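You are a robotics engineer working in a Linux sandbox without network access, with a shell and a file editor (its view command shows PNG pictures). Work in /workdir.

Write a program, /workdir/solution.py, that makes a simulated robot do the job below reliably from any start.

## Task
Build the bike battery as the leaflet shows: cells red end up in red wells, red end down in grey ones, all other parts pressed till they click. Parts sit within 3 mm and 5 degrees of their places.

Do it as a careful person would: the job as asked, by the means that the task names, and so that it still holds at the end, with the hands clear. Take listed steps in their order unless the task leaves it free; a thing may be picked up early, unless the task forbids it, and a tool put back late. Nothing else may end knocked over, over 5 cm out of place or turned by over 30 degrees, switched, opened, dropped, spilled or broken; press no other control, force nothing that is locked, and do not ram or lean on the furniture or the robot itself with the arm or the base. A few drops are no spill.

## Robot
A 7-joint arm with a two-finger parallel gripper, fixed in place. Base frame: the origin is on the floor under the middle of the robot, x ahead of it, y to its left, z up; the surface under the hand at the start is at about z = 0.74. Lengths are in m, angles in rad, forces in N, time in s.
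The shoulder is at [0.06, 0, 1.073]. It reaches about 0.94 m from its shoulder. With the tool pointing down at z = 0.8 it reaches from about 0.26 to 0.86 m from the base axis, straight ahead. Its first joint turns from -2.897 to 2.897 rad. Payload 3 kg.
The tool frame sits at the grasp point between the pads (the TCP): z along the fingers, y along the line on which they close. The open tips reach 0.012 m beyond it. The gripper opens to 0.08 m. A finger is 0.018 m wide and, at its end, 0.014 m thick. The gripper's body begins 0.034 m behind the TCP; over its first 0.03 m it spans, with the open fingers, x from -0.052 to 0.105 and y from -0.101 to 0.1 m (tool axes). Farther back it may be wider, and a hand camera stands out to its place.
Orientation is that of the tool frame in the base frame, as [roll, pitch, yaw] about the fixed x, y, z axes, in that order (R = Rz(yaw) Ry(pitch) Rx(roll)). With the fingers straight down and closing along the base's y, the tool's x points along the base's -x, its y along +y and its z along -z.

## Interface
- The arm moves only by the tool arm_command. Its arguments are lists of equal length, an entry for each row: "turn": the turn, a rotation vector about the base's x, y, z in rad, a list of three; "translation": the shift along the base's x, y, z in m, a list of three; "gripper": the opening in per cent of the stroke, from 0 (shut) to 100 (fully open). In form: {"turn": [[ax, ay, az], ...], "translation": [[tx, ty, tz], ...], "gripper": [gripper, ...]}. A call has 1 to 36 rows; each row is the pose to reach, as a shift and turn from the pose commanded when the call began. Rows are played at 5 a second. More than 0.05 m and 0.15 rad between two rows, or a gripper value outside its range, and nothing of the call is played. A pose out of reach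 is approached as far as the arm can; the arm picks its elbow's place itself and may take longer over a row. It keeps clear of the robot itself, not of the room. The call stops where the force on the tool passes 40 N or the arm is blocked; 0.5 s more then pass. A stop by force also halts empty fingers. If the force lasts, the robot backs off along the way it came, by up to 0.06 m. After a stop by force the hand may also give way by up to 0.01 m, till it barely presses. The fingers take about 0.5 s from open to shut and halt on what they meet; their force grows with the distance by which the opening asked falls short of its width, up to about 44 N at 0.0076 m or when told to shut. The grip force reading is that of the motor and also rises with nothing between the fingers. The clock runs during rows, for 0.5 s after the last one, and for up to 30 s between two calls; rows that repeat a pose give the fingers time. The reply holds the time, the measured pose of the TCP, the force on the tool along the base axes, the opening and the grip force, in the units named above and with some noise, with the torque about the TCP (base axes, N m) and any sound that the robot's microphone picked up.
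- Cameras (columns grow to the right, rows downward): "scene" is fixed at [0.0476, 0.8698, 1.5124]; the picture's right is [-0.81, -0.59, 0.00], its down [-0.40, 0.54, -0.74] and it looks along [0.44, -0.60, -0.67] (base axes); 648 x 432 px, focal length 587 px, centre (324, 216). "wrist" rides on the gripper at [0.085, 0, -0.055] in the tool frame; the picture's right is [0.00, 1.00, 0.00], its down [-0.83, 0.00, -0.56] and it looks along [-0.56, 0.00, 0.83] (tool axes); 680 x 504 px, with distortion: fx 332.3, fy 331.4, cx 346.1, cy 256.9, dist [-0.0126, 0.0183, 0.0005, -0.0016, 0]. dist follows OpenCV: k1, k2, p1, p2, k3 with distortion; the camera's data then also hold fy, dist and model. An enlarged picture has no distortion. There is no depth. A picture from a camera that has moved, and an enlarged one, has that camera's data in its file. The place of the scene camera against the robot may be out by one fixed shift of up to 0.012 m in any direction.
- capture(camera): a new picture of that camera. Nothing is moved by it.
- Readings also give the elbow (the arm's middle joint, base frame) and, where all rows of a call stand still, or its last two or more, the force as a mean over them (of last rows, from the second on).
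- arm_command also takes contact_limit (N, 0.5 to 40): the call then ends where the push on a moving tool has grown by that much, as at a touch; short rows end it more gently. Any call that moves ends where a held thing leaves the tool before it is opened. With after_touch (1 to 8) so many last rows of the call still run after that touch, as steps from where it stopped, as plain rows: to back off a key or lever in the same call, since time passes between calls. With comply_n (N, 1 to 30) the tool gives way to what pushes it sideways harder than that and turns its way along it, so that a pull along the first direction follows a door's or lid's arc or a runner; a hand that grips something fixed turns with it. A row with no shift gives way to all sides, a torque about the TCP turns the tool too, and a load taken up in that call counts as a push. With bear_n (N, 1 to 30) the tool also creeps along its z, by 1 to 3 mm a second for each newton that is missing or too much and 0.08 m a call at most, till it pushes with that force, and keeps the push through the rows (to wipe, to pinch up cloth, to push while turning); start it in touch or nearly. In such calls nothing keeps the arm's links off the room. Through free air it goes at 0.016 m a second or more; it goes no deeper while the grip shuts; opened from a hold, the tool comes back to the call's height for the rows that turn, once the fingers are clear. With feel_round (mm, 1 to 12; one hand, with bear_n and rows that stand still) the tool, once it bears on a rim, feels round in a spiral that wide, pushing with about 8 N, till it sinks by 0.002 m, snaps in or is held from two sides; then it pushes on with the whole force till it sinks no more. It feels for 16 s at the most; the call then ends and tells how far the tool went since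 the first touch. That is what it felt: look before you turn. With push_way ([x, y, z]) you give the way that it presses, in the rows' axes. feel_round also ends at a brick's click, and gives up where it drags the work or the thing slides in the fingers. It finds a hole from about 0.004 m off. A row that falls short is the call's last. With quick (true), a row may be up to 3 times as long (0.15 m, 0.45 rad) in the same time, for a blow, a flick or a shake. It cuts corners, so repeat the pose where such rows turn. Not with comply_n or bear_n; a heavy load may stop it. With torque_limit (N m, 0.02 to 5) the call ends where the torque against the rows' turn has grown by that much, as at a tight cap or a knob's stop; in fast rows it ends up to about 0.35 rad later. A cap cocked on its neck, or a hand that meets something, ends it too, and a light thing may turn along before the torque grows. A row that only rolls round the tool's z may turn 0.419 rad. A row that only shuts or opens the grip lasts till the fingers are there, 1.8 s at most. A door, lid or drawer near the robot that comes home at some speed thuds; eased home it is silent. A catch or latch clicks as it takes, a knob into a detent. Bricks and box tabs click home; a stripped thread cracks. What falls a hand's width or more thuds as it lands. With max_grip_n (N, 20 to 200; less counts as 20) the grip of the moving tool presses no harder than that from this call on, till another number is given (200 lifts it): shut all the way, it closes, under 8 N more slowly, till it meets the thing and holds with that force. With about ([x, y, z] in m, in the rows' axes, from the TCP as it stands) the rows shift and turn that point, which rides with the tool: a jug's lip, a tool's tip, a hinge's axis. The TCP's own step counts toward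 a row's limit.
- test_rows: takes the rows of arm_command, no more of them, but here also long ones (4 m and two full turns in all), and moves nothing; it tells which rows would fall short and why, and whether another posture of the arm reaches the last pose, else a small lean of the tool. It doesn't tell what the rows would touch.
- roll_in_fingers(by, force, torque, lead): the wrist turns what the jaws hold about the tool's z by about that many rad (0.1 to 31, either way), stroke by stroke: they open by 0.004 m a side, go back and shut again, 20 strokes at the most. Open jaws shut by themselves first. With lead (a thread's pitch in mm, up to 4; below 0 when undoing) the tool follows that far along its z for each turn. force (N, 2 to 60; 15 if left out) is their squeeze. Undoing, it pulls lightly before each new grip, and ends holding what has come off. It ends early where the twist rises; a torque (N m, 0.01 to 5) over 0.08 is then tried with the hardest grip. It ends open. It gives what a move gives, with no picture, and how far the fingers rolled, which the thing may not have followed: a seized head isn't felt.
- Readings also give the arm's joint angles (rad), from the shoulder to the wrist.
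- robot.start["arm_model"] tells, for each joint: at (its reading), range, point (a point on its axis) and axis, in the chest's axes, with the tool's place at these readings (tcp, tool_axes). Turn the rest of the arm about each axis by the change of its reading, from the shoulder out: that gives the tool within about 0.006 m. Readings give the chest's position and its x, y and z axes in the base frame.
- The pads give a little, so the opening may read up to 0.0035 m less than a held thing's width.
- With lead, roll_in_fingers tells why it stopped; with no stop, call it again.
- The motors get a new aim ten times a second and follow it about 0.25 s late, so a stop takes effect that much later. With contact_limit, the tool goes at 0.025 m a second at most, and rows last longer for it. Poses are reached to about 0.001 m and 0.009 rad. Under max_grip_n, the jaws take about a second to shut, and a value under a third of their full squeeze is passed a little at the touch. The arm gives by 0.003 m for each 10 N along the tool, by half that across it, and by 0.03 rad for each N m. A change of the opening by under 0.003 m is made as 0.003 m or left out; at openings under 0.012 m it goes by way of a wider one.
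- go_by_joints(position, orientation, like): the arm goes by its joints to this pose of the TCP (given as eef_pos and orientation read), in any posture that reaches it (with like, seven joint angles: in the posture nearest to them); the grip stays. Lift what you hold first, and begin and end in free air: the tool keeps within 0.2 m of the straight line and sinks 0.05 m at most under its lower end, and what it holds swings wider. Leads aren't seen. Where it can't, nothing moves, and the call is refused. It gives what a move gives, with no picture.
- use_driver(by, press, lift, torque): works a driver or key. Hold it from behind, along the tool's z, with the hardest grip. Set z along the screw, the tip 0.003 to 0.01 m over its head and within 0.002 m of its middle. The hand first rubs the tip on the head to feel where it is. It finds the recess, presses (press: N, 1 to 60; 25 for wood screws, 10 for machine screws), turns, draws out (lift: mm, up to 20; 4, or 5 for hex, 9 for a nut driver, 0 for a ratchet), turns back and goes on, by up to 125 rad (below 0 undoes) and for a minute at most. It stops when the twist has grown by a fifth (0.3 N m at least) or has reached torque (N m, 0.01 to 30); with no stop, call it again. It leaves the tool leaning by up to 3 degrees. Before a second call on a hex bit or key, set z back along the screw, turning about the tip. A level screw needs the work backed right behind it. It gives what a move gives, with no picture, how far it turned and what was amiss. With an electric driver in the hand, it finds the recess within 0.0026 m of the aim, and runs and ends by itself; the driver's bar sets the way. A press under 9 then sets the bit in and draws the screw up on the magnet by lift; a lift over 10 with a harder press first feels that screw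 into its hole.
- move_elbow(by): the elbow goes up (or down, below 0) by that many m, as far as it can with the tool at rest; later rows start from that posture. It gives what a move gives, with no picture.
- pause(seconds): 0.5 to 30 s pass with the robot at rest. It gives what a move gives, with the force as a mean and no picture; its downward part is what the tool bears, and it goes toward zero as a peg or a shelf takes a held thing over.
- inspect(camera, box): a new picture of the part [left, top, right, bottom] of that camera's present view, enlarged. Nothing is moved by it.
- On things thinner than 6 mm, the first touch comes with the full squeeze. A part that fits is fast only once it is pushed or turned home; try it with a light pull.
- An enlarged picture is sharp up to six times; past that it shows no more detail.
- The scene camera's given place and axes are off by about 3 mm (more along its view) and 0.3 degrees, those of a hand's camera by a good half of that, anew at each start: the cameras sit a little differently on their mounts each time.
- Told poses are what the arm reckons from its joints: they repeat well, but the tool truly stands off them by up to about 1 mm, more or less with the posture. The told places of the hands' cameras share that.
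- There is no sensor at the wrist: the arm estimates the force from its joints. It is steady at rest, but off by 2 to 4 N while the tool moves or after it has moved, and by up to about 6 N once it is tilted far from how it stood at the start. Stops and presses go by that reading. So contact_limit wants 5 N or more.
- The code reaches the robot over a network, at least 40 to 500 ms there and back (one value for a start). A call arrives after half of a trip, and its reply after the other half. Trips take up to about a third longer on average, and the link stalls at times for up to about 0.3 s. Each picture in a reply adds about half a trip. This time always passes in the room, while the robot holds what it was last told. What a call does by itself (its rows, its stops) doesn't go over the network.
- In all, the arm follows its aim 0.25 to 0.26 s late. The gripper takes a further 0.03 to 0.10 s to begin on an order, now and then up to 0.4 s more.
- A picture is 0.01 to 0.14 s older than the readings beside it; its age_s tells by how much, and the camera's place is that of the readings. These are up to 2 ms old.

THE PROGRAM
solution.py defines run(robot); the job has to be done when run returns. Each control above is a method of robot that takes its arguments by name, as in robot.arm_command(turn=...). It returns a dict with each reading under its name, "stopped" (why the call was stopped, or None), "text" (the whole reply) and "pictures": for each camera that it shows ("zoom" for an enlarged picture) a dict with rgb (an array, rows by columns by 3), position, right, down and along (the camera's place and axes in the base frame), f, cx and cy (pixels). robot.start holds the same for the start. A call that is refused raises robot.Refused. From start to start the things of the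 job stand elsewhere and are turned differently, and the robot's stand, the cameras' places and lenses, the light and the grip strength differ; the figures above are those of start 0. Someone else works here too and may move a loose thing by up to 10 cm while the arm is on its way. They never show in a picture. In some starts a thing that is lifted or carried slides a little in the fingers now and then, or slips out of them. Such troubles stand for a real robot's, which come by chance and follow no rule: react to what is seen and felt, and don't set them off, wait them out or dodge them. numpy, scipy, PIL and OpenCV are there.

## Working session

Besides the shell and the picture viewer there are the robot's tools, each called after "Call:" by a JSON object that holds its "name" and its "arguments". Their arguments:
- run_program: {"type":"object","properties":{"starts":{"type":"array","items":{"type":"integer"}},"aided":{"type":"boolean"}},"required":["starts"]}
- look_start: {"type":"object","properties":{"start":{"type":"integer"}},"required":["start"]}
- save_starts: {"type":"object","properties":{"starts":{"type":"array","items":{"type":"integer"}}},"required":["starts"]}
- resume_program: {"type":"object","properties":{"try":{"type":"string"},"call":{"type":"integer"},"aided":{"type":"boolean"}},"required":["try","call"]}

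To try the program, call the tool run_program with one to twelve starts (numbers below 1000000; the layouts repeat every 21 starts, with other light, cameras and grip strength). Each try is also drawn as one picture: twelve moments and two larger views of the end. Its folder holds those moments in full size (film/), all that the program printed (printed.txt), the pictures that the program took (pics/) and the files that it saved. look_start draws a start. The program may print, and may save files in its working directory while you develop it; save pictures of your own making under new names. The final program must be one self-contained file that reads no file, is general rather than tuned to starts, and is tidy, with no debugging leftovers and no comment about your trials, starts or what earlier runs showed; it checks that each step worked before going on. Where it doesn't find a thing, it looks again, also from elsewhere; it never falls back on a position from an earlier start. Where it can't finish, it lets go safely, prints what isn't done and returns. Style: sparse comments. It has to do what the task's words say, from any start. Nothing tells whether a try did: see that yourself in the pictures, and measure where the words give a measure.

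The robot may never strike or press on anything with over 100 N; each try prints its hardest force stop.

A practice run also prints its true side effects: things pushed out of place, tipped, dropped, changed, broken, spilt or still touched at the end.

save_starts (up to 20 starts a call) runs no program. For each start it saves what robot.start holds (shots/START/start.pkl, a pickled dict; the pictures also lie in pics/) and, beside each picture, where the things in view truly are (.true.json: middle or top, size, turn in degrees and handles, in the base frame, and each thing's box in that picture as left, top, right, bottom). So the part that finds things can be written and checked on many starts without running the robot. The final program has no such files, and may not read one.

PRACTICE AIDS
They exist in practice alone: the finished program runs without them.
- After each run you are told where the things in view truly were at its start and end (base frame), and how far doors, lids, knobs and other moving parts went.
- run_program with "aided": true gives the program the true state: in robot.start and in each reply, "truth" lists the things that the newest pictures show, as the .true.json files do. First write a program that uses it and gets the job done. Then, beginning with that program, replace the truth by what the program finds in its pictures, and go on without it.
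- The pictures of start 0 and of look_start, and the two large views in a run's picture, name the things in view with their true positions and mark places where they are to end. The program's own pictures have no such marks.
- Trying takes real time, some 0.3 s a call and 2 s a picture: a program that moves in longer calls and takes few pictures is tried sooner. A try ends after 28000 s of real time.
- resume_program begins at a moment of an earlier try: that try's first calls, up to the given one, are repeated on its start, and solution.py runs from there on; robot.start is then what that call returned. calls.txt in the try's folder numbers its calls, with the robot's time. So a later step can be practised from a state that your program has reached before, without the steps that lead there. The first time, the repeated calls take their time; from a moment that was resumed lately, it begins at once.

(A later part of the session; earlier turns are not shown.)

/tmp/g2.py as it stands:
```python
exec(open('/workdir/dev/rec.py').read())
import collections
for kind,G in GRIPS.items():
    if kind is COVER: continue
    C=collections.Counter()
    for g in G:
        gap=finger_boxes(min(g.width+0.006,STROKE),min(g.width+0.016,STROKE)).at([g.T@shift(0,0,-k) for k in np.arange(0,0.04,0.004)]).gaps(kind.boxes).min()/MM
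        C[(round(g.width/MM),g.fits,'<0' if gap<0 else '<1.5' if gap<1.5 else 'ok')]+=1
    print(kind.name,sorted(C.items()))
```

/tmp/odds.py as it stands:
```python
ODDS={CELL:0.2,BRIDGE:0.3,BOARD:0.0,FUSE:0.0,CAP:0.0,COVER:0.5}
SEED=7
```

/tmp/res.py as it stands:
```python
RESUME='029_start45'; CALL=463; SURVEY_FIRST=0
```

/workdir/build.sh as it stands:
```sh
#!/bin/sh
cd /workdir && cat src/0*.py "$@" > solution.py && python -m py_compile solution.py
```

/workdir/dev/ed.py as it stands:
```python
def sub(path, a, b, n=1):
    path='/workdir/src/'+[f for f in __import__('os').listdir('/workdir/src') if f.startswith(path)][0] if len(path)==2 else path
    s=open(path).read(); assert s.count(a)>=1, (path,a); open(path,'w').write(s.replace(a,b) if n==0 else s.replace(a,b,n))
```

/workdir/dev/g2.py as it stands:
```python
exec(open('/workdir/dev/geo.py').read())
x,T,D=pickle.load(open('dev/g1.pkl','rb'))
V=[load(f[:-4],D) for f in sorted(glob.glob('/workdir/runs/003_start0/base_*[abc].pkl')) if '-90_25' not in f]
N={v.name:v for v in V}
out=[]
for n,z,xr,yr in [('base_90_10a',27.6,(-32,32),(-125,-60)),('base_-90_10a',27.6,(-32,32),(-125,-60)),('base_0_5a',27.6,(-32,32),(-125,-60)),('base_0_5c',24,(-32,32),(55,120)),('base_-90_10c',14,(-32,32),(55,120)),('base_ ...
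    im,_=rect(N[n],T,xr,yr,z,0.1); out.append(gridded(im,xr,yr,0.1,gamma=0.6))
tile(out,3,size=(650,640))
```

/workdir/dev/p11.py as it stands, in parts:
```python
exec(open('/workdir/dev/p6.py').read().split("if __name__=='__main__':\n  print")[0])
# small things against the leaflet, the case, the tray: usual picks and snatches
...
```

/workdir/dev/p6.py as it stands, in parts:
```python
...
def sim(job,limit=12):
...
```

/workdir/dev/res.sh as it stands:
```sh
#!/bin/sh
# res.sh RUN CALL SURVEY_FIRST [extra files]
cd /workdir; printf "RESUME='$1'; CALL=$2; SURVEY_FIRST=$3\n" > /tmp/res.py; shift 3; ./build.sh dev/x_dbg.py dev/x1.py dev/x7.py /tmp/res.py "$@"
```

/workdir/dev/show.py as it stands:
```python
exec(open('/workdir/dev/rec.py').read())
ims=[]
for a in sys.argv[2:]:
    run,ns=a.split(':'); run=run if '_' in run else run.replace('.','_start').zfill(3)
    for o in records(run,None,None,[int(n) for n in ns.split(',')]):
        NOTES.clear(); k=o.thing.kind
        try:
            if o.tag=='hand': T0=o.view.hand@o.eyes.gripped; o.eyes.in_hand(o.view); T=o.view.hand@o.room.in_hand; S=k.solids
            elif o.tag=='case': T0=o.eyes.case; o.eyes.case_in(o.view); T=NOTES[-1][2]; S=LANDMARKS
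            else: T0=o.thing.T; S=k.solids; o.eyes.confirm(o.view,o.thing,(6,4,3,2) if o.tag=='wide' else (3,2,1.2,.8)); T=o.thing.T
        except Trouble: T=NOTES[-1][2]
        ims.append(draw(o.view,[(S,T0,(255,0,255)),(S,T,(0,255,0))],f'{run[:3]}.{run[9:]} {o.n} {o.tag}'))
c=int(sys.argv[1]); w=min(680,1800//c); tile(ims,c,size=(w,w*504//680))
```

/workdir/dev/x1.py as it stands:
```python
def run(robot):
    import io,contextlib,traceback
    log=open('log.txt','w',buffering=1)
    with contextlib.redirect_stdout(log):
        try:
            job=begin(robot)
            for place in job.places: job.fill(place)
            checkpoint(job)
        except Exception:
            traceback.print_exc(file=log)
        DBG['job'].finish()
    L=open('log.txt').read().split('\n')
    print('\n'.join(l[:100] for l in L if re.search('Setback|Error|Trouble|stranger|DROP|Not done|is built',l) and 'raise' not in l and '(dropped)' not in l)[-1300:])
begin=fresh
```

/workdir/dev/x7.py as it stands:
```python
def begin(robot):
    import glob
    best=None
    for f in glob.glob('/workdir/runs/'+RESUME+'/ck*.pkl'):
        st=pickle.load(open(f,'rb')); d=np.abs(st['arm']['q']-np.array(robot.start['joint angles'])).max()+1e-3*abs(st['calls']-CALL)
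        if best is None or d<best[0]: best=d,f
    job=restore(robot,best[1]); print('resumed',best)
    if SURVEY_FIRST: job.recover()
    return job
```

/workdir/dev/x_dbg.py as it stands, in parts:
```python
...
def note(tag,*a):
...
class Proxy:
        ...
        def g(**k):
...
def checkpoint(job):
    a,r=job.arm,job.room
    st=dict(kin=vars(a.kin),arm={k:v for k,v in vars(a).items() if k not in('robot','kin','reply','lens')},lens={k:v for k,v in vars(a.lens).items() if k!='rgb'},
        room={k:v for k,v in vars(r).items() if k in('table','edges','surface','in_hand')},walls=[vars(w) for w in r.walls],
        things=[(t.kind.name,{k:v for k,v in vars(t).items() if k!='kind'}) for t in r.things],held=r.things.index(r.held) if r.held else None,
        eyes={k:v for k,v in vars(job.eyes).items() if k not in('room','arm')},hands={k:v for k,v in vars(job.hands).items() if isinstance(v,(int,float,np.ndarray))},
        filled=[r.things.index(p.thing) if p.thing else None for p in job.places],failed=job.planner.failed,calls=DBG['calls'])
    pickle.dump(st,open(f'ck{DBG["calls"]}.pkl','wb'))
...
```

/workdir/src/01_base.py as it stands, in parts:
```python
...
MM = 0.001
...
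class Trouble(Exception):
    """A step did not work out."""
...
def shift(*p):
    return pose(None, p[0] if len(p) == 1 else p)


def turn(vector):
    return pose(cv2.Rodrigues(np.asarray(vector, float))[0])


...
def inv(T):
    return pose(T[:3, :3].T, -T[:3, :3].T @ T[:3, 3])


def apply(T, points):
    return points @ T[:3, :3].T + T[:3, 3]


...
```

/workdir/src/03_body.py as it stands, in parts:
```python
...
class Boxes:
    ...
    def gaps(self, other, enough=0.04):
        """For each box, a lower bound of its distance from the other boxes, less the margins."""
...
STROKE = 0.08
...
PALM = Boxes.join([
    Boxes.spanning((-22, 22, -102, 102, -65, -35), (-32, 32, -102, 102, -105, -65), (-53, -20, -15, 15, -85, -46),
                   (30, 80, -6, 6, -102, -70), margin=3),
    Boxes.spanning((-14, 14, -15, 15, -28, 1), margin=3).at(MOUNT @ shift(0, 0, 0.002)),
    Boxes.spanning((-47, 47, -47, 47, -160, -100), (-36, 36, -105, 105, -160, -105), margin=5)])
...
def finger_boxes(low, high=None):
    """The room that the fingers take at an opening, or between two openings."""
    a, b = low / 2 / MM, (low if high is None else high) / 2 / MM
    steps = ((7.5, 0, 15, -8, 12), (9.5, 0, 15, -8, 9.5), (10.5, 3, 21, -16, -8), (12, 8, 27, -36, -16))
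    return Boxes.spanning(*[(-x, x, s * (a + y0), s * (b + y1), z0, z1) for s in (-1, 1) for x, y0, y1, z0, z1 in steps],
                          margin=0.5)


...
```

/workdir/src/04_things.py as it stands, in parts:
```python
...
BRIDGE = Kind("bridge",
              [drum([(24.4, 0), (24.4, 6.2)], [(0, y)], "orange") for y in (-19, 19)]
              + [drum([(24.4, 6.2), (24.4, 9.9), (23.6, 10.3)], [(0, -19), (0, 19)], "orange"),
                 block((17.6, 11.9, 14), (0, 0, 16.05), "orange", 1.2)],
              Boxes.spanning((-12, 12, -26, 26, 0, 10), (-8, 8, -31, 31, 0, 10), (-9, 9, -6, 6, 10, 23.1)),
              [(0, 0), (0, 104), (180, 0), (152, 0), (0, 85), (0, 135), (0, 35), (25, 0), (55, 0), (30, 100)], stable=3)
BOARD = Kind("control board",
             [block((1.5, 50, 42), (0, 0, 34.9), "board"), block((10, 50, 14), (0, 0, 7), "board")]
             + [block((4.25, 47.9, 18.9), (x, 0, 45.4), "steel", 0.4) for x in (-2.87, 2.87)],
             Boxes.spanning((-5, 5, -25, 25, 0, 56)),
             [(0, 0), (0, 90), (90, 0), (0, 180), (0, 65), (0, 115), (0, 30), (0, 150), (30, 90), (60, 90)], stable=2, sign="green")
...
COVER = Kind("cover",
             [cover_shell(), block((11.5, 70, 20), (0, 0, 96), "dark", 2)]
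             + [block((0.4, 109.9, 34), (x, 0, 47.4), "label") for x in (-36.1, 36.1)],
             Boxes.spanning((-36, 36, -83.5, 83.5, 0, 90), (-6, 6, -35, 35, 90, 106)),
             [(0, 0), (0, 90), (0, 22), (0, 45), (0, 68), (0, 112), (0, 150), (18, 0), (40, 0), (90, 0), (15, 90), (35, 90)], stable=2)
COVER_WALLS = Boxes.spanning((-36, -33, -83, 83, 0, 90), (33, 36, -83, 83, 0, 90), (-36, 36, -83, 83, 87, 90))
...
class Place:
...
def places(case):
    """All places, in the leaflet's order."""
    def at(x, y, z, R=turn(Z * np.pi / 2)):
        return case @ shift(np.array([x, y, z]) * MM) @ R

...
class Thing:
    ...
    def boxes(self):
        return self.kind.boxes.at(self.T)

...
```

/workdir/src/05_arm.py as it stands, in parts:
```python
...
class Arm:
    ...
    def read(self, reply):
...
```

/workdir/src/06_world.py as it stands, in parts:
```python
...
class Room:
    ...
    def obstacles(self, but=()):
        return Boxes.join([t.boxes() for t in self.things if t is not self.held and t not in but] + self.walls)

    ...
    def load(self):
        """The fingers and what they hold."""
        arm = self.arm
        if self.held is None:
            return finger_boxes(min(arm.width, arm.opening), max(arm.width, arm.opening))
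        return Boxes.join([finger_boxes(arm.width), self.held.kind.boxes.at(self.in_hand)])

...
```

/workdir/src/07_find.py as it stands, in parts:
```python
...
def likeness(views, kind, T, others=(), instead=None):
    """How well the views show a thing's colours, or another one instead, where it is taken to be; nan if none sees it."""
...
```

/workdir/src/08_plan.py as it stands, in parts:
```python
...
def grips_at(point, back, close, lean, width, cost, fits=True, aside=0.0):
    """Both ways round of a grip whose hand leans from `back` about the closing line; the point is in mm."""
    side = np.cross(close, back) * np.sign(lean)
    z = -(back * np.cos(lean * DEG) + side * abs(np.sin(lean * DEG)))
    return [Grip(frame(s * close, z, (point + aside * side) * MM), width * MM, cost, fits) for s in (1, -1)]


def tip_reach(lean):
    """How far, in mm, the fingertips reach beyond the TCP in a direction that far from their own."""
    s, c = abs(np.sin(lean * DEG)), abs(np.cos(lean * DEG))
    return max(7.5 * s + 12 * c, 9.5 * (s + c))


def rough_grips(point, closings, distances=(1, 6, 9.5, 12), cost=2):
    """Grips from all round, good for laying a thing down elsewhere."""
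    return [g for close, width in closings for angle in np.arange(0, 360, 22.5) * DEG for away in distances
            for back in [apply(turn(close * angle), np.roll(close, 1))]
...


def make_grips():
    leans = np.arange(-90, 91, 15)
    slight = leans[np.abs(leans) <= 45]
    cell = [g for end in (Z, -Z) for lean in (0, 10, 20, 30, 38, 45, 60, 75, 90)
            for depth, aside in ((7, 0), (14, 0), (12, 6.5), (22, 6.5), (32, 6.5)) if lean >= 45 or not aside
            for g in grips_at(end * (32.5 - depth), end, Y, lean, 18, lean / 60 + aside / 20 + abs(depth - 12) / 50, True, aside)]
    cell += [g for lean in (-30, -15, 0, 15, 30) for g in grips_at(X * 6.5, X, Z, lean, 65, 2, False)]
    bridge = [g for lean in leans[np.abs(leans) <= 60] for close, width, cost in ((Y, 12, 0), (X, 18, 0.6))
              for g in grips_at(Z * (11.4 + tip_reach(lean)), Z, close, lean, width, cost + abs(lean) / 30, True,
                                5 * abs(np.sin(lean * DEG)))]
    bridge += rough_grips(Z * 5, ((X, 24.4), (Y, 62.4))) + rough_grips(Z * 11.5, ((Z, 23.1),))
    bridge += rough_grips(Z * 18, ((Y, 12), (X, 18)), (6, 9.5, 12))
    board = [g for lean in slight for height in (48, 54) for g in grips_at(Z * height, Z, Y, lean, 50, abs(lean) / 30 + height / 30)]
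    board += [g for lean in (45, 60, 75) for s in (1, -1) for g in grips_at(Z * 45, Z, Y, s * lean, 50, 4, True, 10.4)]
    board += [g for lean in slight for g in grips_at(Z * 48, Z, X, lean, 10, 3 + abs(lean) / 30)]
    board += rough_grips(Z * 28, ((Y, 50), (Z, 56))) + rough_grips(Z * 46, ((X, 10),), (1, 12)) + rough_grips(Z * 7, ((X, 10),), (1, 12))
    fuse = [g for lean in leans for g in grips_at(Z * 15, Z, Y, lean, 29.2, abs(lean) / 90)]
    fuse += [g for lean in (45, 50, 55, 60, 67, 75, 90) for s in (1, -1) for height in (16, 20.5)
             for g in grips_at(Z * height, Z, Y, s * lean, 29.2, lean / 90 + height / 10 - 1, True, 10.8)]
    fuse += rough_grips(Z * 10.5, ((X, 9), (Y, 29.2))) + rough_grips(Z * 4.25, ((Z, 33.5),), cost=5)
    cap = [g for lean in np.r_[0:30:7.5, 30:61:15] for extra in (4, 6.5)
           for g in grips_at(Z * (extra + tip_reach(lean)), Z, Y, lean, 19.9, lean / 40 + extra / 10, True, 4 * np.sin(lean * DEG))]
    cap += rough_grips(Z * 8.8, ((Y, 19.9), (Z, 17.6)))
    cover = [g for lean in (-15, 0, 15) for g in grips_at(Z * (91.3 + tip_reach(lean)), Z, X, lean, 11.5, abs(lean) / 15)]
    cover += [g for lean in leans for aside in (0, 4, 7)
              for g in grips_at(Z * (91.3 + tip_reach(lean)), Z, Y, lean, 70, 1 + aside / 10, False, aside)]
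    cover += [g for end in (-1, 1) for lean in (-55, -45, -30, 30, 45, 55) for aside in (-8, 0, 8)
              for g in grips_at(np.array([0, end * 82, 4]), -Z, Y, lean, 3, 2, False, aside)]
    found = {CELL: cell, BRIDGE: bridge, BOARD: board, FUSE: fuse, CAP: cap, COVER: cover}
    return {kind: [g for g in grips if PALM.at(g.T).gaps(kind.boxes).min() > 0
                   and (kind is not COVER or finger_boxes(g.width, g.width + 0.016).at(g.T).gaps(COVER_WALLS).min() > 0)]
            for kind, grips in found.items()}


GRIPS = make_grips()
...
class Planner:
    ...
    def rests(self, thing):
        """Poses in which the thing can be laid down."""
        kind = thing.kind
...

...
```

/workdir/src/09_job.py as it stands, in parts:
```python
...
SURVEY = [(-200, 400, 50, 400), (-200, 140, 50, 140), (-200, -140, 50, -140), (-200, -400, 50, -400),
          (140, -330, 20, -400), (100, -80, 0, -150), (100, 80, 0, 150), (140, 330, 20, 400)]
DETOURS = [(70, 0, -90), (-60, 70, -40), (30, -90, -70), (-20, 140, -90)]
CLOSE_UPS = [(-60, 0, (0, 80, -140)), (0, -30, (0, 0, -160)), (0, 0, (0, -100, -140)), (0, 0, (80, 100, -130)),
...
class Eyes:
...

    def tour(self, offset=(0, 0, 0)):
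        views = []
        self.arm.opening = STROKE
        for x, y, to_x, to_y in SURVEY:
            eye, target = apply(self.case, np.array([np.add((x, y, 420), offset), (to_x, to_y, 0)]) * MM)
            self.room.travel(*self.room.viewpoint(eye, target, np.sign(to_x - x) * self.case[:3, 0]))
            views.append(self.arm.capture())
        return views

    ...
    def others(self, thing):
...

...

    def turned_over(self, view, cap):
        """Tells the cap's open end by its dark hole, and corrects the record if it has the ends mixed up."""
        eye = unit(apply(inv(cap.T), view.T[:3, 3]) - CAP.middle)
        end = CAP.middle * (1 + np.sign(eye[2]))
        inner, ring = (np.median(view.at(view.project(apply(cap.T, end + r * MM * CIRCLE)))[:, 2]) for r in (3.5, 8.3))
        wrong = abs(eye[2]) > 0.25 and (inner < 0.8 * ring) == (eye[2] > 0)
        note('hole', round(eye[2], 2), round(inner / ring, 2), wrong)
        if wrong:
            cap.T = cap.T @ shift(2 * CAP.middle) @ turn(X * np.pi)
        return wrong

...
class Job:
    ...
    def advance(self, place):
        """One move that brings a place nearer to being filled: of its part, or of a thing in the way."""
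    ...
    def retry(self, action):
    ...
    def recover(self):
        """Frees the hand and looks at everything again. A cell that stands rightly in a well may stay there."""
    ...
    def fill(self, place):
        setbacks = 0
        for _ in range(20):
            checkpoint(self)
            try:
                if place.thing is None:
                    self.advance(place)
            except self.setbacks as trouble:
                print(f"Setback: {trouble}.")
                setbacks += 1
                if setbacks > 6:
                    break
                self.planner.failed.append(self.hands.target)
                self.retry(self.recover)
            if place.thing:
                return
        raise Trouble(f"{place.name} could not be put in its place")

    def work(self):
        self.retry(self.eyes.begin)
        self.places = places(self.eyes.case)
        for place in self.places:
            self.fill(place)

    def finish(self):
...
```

```bash
cd /workdir && export OMP_NUM_THREADS=1; python - <<'E'
exec(open('dev/ed.py').read())
sub('08','''    return {kind: [g for g in grips if PALM.at(g.T).gaps(kind.boxes).min() > 0
                   and (kind is not COVER or finger_boxes(g.width, g.width + 0.016).at(g.T).gaps(COVER_WALLS).min() > 0)]
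            for kind, grips in found.items()}
''','''    return {kind: [g for g in grips if clears(kind, g)] for kind, grips in found.items()}
''')
sub('08','''def make_grips():
''','''def clears(kind, grip):
    """Whether the open hand comes to a grip without meeting the thing itself."""
    way = [grip.T @ shift(0, 0, -k) for k in np.arange(0, 0.04, 0.004)]
    fingers = finger_boxes(grip.width + 0.006, grip.width + 0.016).at(way)
    return min(PALM.at(grip.T).gaps(kind.boxes).min(), fingers.gaps(COVER_WALLS if kind is COVER else kind.boxes).min()) > 0


def make_grips():
''')
E
cat dev/p6.py; for d in /tmp/src_bak4 src; do python - $d <<'E'
import glob,sys
for f in sorted(glob.glob(sys.argv[1]+'/0*.py')): exec(open(f).read())
import collections
print({k.name:dict(collections.Counter(round(g.width/MM) for g in G)) for k,G in GRIPS.items() if k in(BRIDGE,COVER,BOARD)})
E
done
```

```text
exec(open('/workdir/dev/end.py').read().split("if __name__")[0])
def sim(job,limit=12):
    B=job.eyes.case
    def shift_thing(thing,place,park=False):
        cost,here,there=job.planner.move(thing,place,park=park)
        if not np.isfinite(cost): return False
        note('plan',thing.kind.name+('/park' if park else ''),cost,here,there)
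        thing.T=there.fall@there.T; print("      tipped",round(apart(there.fall,np.eye(4))[1]/DEG)) if there.fall[2,2]<0.99 else 0; thing.level=True
        if there.home: place.fill(thing)
        else: print('      ->',apply(inv(B),thing.middle())/MM,thing.T[2,:3])
        return True
    job.shift_thing=shift_thing
    job.hands.slide=lambda t,h,th:setattr(t,'T',th.T)
    for p in job.places:
        for _ in range(limit):
            if p.thing: break
            job.advance(p)
if __name__=='__main__':
  print({k.name:len(g) for k,g in GRIPS.items()})
  for a in sys.argv[1:]:
    run,*n=a.split(':'); run=run.replace('.','_start'); n=int(n[0]) if n else lastck(run); job=load(run,n)
    V=views_of(run,job,n-24,n)[-8:]; job.eyes.tour=lambda o=0:[]; job.eyes.survey(V); t0=time.time()
    try: sim(job)
    except Trouble as e: print('TROUBLE',e)
    print(a,f'{time.time()-t0:.0f}s')
{'bridge': {12: 114, 18: 114, 24: 128, 62: 128, 23: 128}, 'control board': {50: 168, 10: 94, 56: 128}, 'cover': {12: 6, 70: 66, 3: 56}}
{'bridge': {12: 40, 18: 40, 24: 128, 62: 128, 23: 128}, 'control board': {50: 168, 10: 94, 56: 128}, 'cover': {12: 6, 70: 66, 3: 56}}
```

```bash
cd /workdir && export OMP_NUM_THREADS=1; cat > dev/p12.py <<'E'
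# a bridge in each fallen pose at random free spots: can the planner get it home?
exec(open('/workdir/dev/p6.py').read().split("if __name__=='__main__':\n  print")[0])
import io,contextlib,re
rng=np.random.default_rng(int(sys.argv[1]))
for run in sys.argv[2:]:
    L=open(f'/workdir/runs/{run}/log.txt').read(); n=int(re.findall(r'\[(\d+)\] t=\d+ PLAN a bridge',L)[2])
    for k in (1,2,3,1,2):
        job=load(run,n); R=job.room
        b=[t for t in R.things if t.kind is BRIDGE and not t.placed]
        for t in b[1:]: R.things.remove(t)
        b=b[0]
        while True:
            p=R.surface[rng.integers(len(R.surface))]; T=shift(p)@turn(Z*rng.uniform(0,6.3))@BRIDGE.rests[k]
            if BRIDGE.boxes.at(T).gaps(R.obstacles([b])).min()>0.003 and np.linalg.norm(p-job.eyes.case[:3,3])<0.3: break
        b.T=T; b.level=False; job.places=[p for p in job.places if p.kind is BRIDGE and p.thing is None][:1]
        job.hands.reach=job.hands.take=lambda *a:None; job.recover=lambda:(_ for _ in ()).throw(Trouble('snatch'))
        s=io.StringIO(); t0=time.time()
        with contextlib.redirect_stdout(s):
            try: sim(job)
            except Trouble as e: print('TROUBLE',e)
        print(run,k,(apply(inv(job.eyes.case),p)/MM).round()[:2],re.findall(r'PLAN (.*?) home|(TROUBLE.*)',s.getvalue()).__repr__().replace("', '')","").replace("('",""),job.places[0].thing is not None,f'{time.time()-t0:.0f}s')
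E
(timeout 560 python dev/p12.py 1 029_start44 029_start45 > /tmp/a1 2>&1 & timeout 560 python dev/p12.py 2 029_start46 029_start48 > /tmp/a2 2>&1; wait); cat /tmp/a1 /tmp/a2 | cut -c1-220
```

```text
029_start44 1 [-166.   50.] [snatch 0.1 w64 t0o8>t0o8, ', 'TROUBLE snatch')] False 77s
029_start44 2 [ 29. 209.] [snatch 0.0 w64 t0o8>t0o8, ', 'TROUBLE snatch')] False 66s
029_start44 3 [-131. -197.] [snatch 0.2 w26 t20o8>t20o8, ', 'TROUBLE snatch')] False 80s
Traceback (most recent call last):
  File "/workdir/dev/p12.py", line 19, in <module>
    try: sim(job)
         ~~~^^^^^
  File "<string>", line 17, in sim
  File "/workdir/src/09_job.py", line 463, in advance
    if any(self.make_way(other) for other in self.planner.blockers(thing, place)):
       ~~~^^^^^^^^^^^^^^^^^^^^^^^^^^^^^^^^^^^^^^^^^^^^^^^^^^^^^^^^^^^^^^^^^^^^^^^
  File "/workdir/src/09_job.py", line 463, in <genexpr>
    if any(self.make_way(other) for other in self.planner.blockers(thing, place)):
           ~~~~~~~~~~~~~^^^^^^^
  File "/workdir/src/09_job.py", line 446, in make_way
    return self.park(thing) or self.dislodge(thing)
           ~~~~~~~~~^^^^^^^
  File "/workdir/src/09_job.py", line 427, in park
    return self.shift_thing(thing, max(empty, key=lambda p: facing(thing, p)), park=True)
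                                   ~~~^^^^^^^^^^^^^^^^^^^^^^^^^^^^^^^^^^^^^^^
ValueError: max() iterable argument is empty
```

```bash
cd /workdir; pgrep -af "p12|python" | head; export OMP_NUM_THREADS=1 OPENBLAS_NUM_THREADS=1; cat dev/end.py | head -20; diff -r /tmp/src_bak4 src | grep -c '^[<>]'; grep -n "def clears" -A8 src/08_plan.py; cat /tmp/a2 | tail -3 | cut -c1-200
```

```text
exec(open('/workdir/dev/off.py').read())
import os,json
def lastck(run): return max(int(re.findall(r'ck(\d+)',f)[0]) for f in glob.glob(f'/workdir/runs/{run}/ck*.pkl'))
def views_of(run,job,lo,hi,kinds=('wrist',)):
    V=[]; calls=[int(l.split()[0]) for l in open(f'/workdir/runs/{run}/calls.txt') if re.search('capture|inspect',l)]
    files=[f for f in sorted(glob.glob(f'/workdir/runs/{run}/pics/*.json'),key=lambda f:int(os.path.basename(f).split('_')[0])) if '/000_' not in f and 'true' not in f]
    for n,f in zip(calls[::-1],files[::-1]):
        if lo<=n<=hi and any(k in os.path.basename(f) for k in kinds):
            d=json.load(open(f)); d['rgb']=cv2.imread(f[:-4]+'png')[...,::-1]; v=View(d,job.arm.gains); v.width=0.08; v.n=n; V.insert(0,job.arm.corrected(v))
    return V
def crops(S,p,r,things=(),n=6,size=260):
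    row=[]
    for v in S:
        u=v.project(p[None])[0]
        if v.inside(u,0) and not covered(v,p[None])[0]:
            im=(v.rgb[...,::-1]*255).astype(np.uint8); w=int(2*r*v.f[0]/v.depth(p)); k=size/w
            im=cv2.warpAffine(im,np.array([[k,0,size/2-k*u[0]],[0,k,size/2-k*u[1]]]),(size,size),flags=cv2.INTER_CUBIC)
            for t in things:
                pts,_,_=outline(v,t.kind.solids,t.T,(),3)
                for q in v.project(apply(t.T,pts)): cv2.circle(im,tuple(np.int32((q-u)*k+size/2)),1,(255,0,255),-1)
72
31:def clears(kind, grip):
32-    """Whether the open hand comes to a grip without meeting the thing itself."""
33-    way = [grip.T @ shift(0, 0, -k) for k in np.arange(0, 0.04, 0.004)]
34-    fingers = finger_boxes(grip.width + 0.006, grip.width + 0.016).at(way)
35-    return min(PALM.at(grip.T).gaps(kind.boxes).min(), fingers.gaps(COVER_WALLS if kind is COVER else kind.boxes).min()) > 0
36-
37-
38-def make_grips():
39-    leans = np.arange(-90, 91, 15)
```

```bash
cd /workdir && grep -hE "PLAN (a bridge|again).*home=False" -A0 runs/0[12]*/log.txt runs/031*/log.txt | cut -c1-100 | tail -30
```

```text
--
[820] t=1504 PLAN again 2.8 w12 t0o8>t0o8 home=False from [167.6 162.7   0. ]
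--
[387] t=687 PLAN a bridge 9.1 w18 t30o8>t30o8 home=False from [ 202.5  -424.43    0.  ]
--
[400] t=594 PLAN a bridge 13.5 w62 t9o8>t8o8 home=False from [  10.12 -211.05   14.24]
--
[425] t=666 PLAN a bridge 8.0 w12 t37o8>t35o8 home=False from [ -19.74 -256.65   14.23]
--
[436] t=712 PLAN again 5.1 w12 t25o8>t25o8 home=False from [ -11.14 -261.61    6.47]
--
[335] t=521 PLAN a bridge 4.4 w18 t15o8>t15o8 home=False from [ 122.88 -100.39    0.  ]
--
[348] t=578 PLAN a bridge 4.6 w18 t15o8>t15o8 home=False from [ 192.62 -294.66    0.  ]
--
[114] t=239 PLAN again 3.1 w18 t0o8>t0o8 home=False from [142.52 162.66  32.5 ]
--
[550] t=1028 PLAN a bridge 9.1 w12 t15o8>t58o8 home=False from [-71.66  -6.41  14.69]
--
[575] t=1096 PLAN a bridge 9.1 w12 t15o8>t58o8 home=False from [-71.94  -6.56  14.58]
--
[604] t=1172 PLAN a bridge 9.3 w12 t37o8>t35o8 home=False from [-71.97  -6.46  14.46]
--
[615] t=1218 PLAN again 5.6 w12 t17o8>t17o8 home=False from [ -12.58 -243.63    6.47]
--
[621] t=1261 PLAN again 5.6 w12 t24o8>t24o8 home=False from [ -12.58 -243.63    6.47]
--
[424] t=720 PLAN a bridge 4.4 w18 t15o8>t15o8 home=False from [ 122.74 -100.49    0.  ]
--
[558] t=962 PLAN a bridge 8.4 w12 t36o5>t35o8 home=False from [  21.1  -190.19   14.4 ]
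```

```bash
cd /workdir && export OMP_NUM_THREADS=1 OPENBLAS_NUM_THREADS=1; python - <<'E'
exec(open('dev/ed.py').read())
sub('08','''    bridge += rough_grips(Z * 18, ((Y, 12), (X, 18)), (6, 9.5, 12))
''','''    bridge += [g for lean in (68, 78, 90) for s in (1, -1) for close, width in ((Y, 12), (X, 18)) for aside in (6, 9, 11.5)
               for g in grips_at(Z * (11.4 + tip_reach(lean)), Z, close, s * lean, width, 2 + aside / 20, False, aside)]
''')
s=open('dev/p12.py').read()
s=s.replace("job.places=[p for p in job.places if p.kind is BRIDGE and p.thing is None][:1]","place=[p for p in job.places if p.kind is BRIDGE and p.thing is None][0]")
s=s.replace("try: sim(job)","try: sim(job,only=[place])").replace("job.places[0].thing is not None,f'{time.time()-t0:.0f}s')","place.thing is not None,f'{time.time()-t0:.0f}s',flush=True)")
s=s.replace("for k in (1,2,3,1,2):","for k in (1,2,3,1):")
open('dev/p12.py','w').write(s)
s=open('dev/p6.py').read()
s=s.replace("def sim(job,limit=12):","def sim(job,limit=12,only=None):").replace("for p in job.places:","for p in only or job.places:")
open('dev/p6.py','w').write(s)
E
python /tmp/g2.py | grep bridge; (timeout 520 python dev/p12.py 1 029_start44 029_start45 > /tmp/a1 2>&1 & timeout 520 python dev/p12.py 2 029_start46 029_start48 > /tmp/a2 2>&1; wait); cat /tmp/a1 /tmp/a2 | cut -c1-220
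```

```text
bridge [((12, False, '<1.5'), 36), ((12, True, '<1.5'), 18), ((18, False, '<1.5'), 36), ((18, True, '<1.5'), 18), ((23, False, 'ok'), 128), ((24, False, 'ok'), 128), ((62, False, 'ok'), 128)]
029_start44 1 [-166.   50.] [bridge 9.0 w12 t14o8>t58o8, bridge 0.0 w12 t0o8>t0o8] True 66s
029_start44 2 [ 29. 209.] [bridge 16.4 w62 t23o8>t53o8, bridge 7.8 w12 t26o8>t46o8, bridge 0.0 w12 t0o8>t0o8] True 116s
029_start44 3 [-131. -197.] [bridge 20.6 w24 t6o8>t22o8, bridge 13.9 w62 t45o8>t31o8, bridge 7.9 w12 t26o8>t46o8, bridge 0.0 w12 t0o8>t0o8] True 200s
029_start46 1 [-157.   88.] [bridge 8.9 w12 t26o8>t46o8, bridge 0.0 w12 t0o8>t0o8] True 63s
029_start46 2 [-107.   13.] [bridge 16.7 w62 t23o8>t53o8, bridge 8.0 w12 t26o8>t46o8, bridge 0.0 w12 t0o8>t0o8] True 126s
029_start46 3 [  43. -287.] [bridge 19.5 w24 t6o8>t22o8, bridge 13.9 w62 t45o8>t31o8, bridge 7.9 w12 t36o8>t36o8, bridge 0.0 w12 t0o8>t0o8] True 195s
029_start46 1 [-107.   38.] [bridge 15.4 w23 t26o8>t26o8, bridge 7.7 w12 t26o8>t46o8, bridge 0.0 w12 t0o8>t0o8] True 128s
```

```bash
cd /workdir && ls runs/031_start29/ck55*; dev/res.sh 031_start29 550 0
```

```text
runs/031_start29/ck55.pkl
runs/031_start29/ck550.pkl
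```

Call:
{"name": "resume_program", "arguments": {"try": "031_start29", "call": 550}}

```text
start 29: the program ran to its end; ended at 1470 s after 200 calls; force stops 0; side effects: none; picture: runs/032_start29/film.png
truly, at the start (base frame, m): battery cell middle [0.052, 0.754, 0.772], turned -114.0 degrees; battery cell middle [0.131, 0.844, 0.772], turned -82.0 degrees; battery cell middle [0.175, 0.71, 0.776], turned 29.0 degrees; battery cell middle [0.209, 0.744, 0.776], turned 66.0 degrees; battery cell middle [0.115, 0.632, 0.772], turned -101.0 degrees; battery cell middle [0.243, 0.71, 0.776], turned 140.0 degrees; battery cell middle [0.243, 0.642, 0.776], turned 177.0 degrees; battery cell middle [0.277, 0.676, 0.776], turned -146.0 degrees; battery cell middle [0.278, 0.492, 0.749], turned 139.0 degrees; battery cell middle [0.311, 0.642, 0.776], turned -72.0 degrees; cell bridge middle [0.279, 0.436, 0.751], turned 107.0 degrees; cell bridge middle [0.617, 0.26, 0.751], turned -121.0 degrees; cell bridge middle [0.55, 0.193, 0.751], turned -163.0 degrees; cell bridge middle [0.579, 0.337, 0.751], turned 99.0 degrees; cell bridge middle [0.695, 0.23, 0.751], turned 149.0 degrees; control board middle [0.647, 0.404, 0.776], turned -40.0 degrees
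truly, at the end (base frame, m): cell bridge middle [0.388, 0.346, 0.751], turned 177.0 degrees; plug-in fuse middle [0.504, 0.4, 0.773], turned -45.0 degrees; socket cap middle [0.358, 0.546, 0.763], turned 68.0 degrees; battery hood middle [0.431, 0.473, 0.808], turned 135.0 degrees; battery base middle [0.431, 0.473, 0.762], turned -45.0 degrees; parts holder middle [0.67, 0.384, 0.751], turned -40.0 degrees; cell holder middle [0.226, 0.693, 0.752], turned -45.0 degrees; leaflet middle [0.758, 0.646, 0.873], turned -56.0 degrees
Setback: the bridge is not where it was.
  [708] stranger False
Setback: something has been moved.
  [729] stranger True
The battery is built.
```

```bash
cd /workdir && export OMP_NUM_THREADS=1; grep -E "resumed|PLAN|Setback|wide bridge|snap|grip " runs/032_start29/log.txt | cut -c1-140 | head -30; python dev/show.py 3 032.29:$(grep -E "wide bridge|\] case" runs/032_start29/log.txt | grep -oE "^  \[[0-9]+\]" | tr -d '[] ' | head -5 | paste -sd,)
```

```text
resumed (np.float64(0.787), '/workdir/runs/031_start29/ck627.pkl')
[627] t=0 PLAN a bridge 0.0 w12 t0o8>t0o8 home=True from [ -14.2  -243.16    0.1 ]
  [632] wide bridge moved [0. 0. 0. 0. 0. 0.] share 0.00 like 0.00
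Setback: the bridge is not where it was.
[651] t=1106 PLAN a bridge 0.0 w12 t17o8>t0o8 home=True from [  16.95 -153.4     9.74]
  [657] wide bridge moved [ 0.07  0.12 -1.14 -0.27 -0.19  0.06] share 0.97 like 1.00
  [662] grip 11.1 40.1
    [674] arm_command {} at [-0.35 52.79 96.19] F [-1.5 -5.7 20.8] w 11.1 | heard: snap stops so far: 1
[677] t=1174 PLAN the control board 2.3 w50 t0o8>t0o8 home=True from [ 103.92 -214.35    8.  ]
  [690] grip 49.2 39.7
    [703] arm_command {'contact_limit': 7} at [ -0.82 -78.59  68.19] F [ 0.2 -2.9  3.3] w 49.2 | heard: snap stops so far: 1 stopped in row 
[706] t=1217 PLAN the fuse 2.4 w29 t23o8>t67o8 home=True from [-127.18 -135.24    4.5 ]
Setback: something has been moved.
[727] t=1255 PLAN the fuse 2.3 w29 t23o8>t67o8 home=True from [-127.34 -135.12    4.5 ]
  [735] grip 28.2 40.3
    [747] arm_command {} at [  -0.2  -125.75   44.69] F [ 3.3 -1.1  9.5] w 28.2 | heard: snap stops so far: 1
[750] t=1322 PLAN the cover 6.3 w70 t15o5>t75o5 home=False from [178.93 114.37  36.3 ]
  [762] grip 70.0 40.1
[770] t=1378 PLAN the socket cap 1.2 w20 t23o8>t23o8 home=True from [177.3  -19.53   0.  ]
  [780] grip 15.5 18.8
    [795] arm_command {} at [ 0.08 93.38 30.89] F [-1.  -6.6 21.6] w 19.0 | heard: snap stops so far: 1
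[798] t=1425 PLAN the cover 0.0 w12 t0o8>t0o8 home=True from [  92.02 -419.84    0.  ]
  [807] grip 11.7 40.1
    [822] arm_command {} at [  0.19 -10.56 117.69] F [-3.7 -3.5 24.7] w 11.7 | heard: snap stops so far: 1
```

View /workdir/v/a.png

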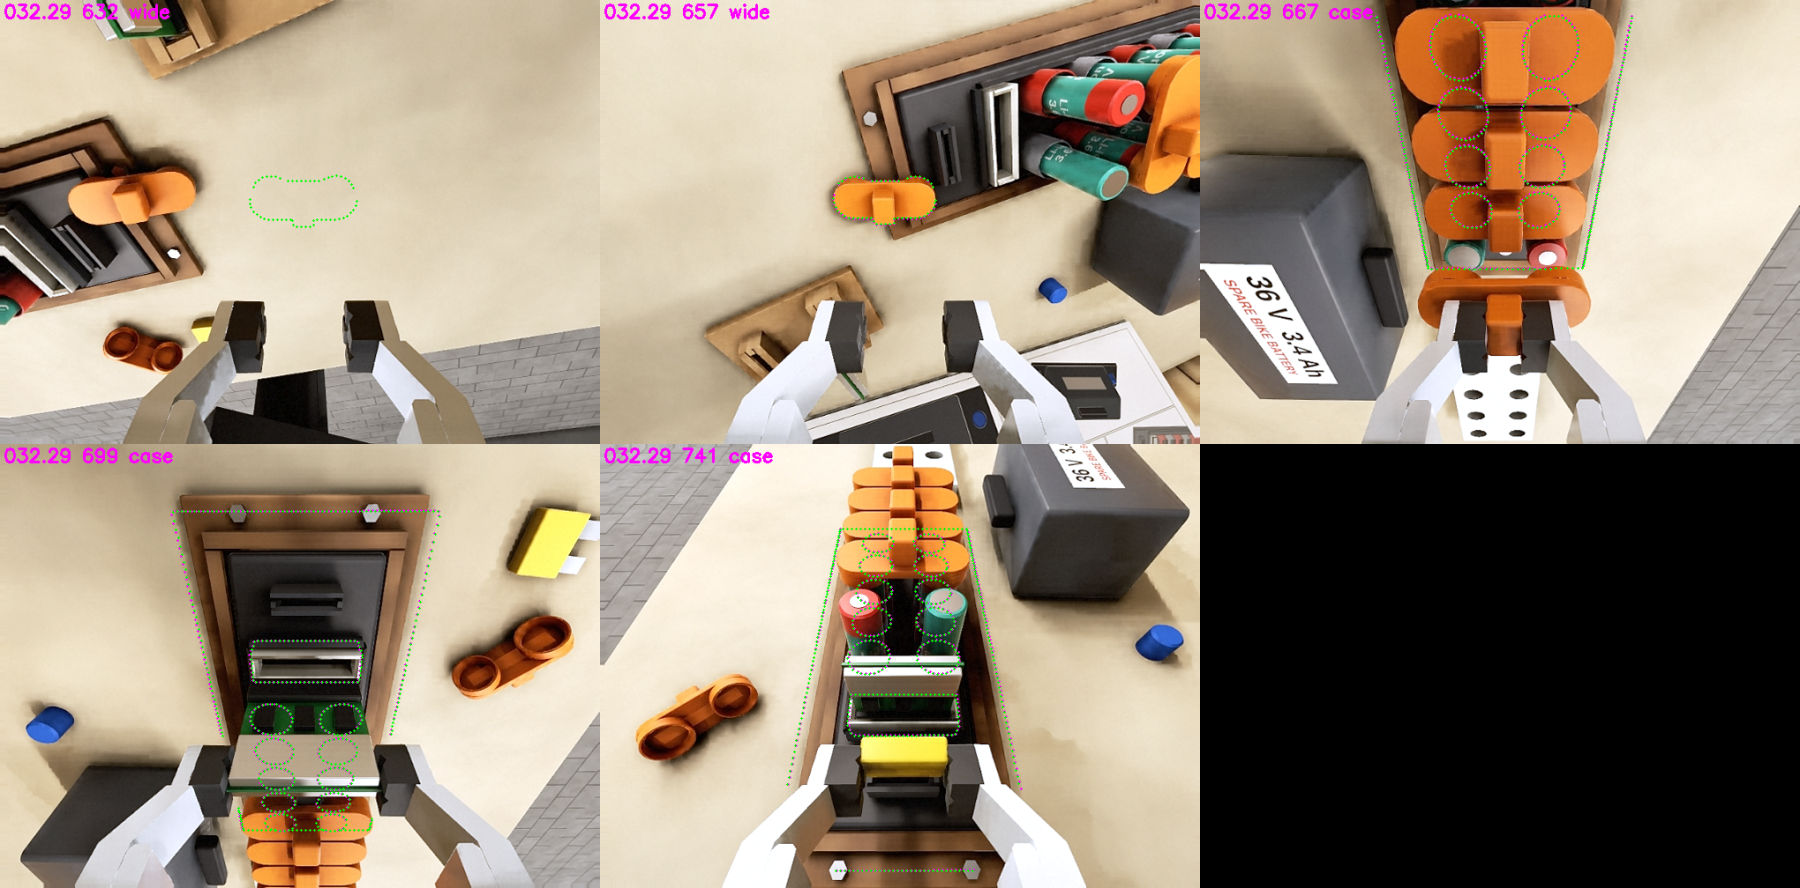

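```bash
cd /workdir && python - <<'E'
exec(open('dev/ed.py').read())
sub('09','''DETOURS = [''','''BOTH_SIDES = [(-180, -12, 10, -12), (140, -12, -10, -12)]
DETOURS = [''')
sub('09','''    def tour(self, offset=(0, 0, 0)):
        views = []
        self.arm.opening = STROKE
        for x, y, to_x, to_y in SURVEY:
''','''    def tour(self, offset=(0, 0, 0), stations=SURVEY):
        views = []
        self.arm.opening = STROKE
        for x, y, to_x, to_y in stations:
''')
sub('09','''    def turned_over(self, view, cap):''','''    def gone(self):
        """The placed things that a look at the pack from both sides shows not to be there."""
        views = self.tour((0, 0, -130), BOTH_SIDES)
        note('review', np.array([likeness(views, t.kind, t.T, self.others(t)) for t in sorted(self.room.things, key=lambda t: t.kind.name) if t.placed]))
        return [t for t in self.room.things if t.placed and likeness(views, t.kind, t.T, self.others(t)) < 0.12]

    def turned_over(self, view, cap):''')
sub('09','''    def work(self):
        self.retry(self.eyes.begin)
        self.places = places(self.eyes.case)
        for place in self.places:
            self.fill(place)
''','''    def review(self):
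        """Strikes off the parts that are no longer in their places. A survey first rules out that they are only hidden."""
        if self.eyes.gone():
            self.recover()
            gone = self.eyes.gone()
            self.room.things = [t for t in self.room.things if t not in gone]
            for place in (p for p in self.places if p.thing in gone):
                place.thing = None

    def build(self):
        for place in self.places[:-1]:
            self.fill(place)
        self.retry(self.review)
        for place in self.places:
            self.fill(place)

    def work(self):
        self.retry(self.eyes.begin)
        self.places = places(self.eyes.case)
        self.build()
''')
sub('09','''        setbacks = 0
        for _ in range(20):
            checkpoint(self)
            try:
                if place.thing is None:
                    self.advance(place)
''','''        setbacks = 0
        for _ in range(20):
            if place.thing:
                break
            checkpoint(self)
            try:
                self.advance(place)
''')
sub('09','''                self.retry(self.recover)
            if place.thing:
                return
        raise Trouble(f"{place.name} could not be put in its place")
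''','''                self.retry(self.recover)
        if place.thing is None:
            raise Trouble(f"{place.name} could not be put in its place")
''')
s=open('dev/x1.py').read()
s=s.replace("for place in job.places: job.fill(place)","job.build()").replace("Setback|Error","Setback|review|Error").replace("l[:100]","l[:125]")
open('dev/x1.py','w').write(s)
E
grep -n "def fill(self, place)" -A22 src/09_job.py; printf "ODDS={CELL:0.0,BRIDGE:0.7,BOARD:0.0,FUSE:0.0,CAP:0.0,COVER:0.0}\nSEED=3\n" > /tmp/odds.py; ./build.sh dev/x_dbg.py dev/x1.py dev/x5.py /tmp/odds.py
```

```text
524:    def fill(self, place):
525-        setbacks = 0
526-        for _ in range(20):
527-            if place.thing:
528-                break
529-            checkpoint(self)
530-            try:
531-                self.advance(place)
532-            except self.setbacks as trouble:
533-                print(f"Setback: {trouble}.")
534-                setbacks += 1
535-                if setbacks > 6:
536-                    break
537-                self.planner.failed.append(self.hands.target)
538-                self.retry(self.recover)
539-        if place.thing is None:
540-            raise Trouble(f"{place.name} could not be put in its place")
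541-
542-    def review(self):
543-        """Strikes off the parts that are no longer in their places. A survey first rules out that they are only hidden."""
544-        if self.eyes.gone():
545-            self.recover()
546-            gone = self.eyes.gone()
```

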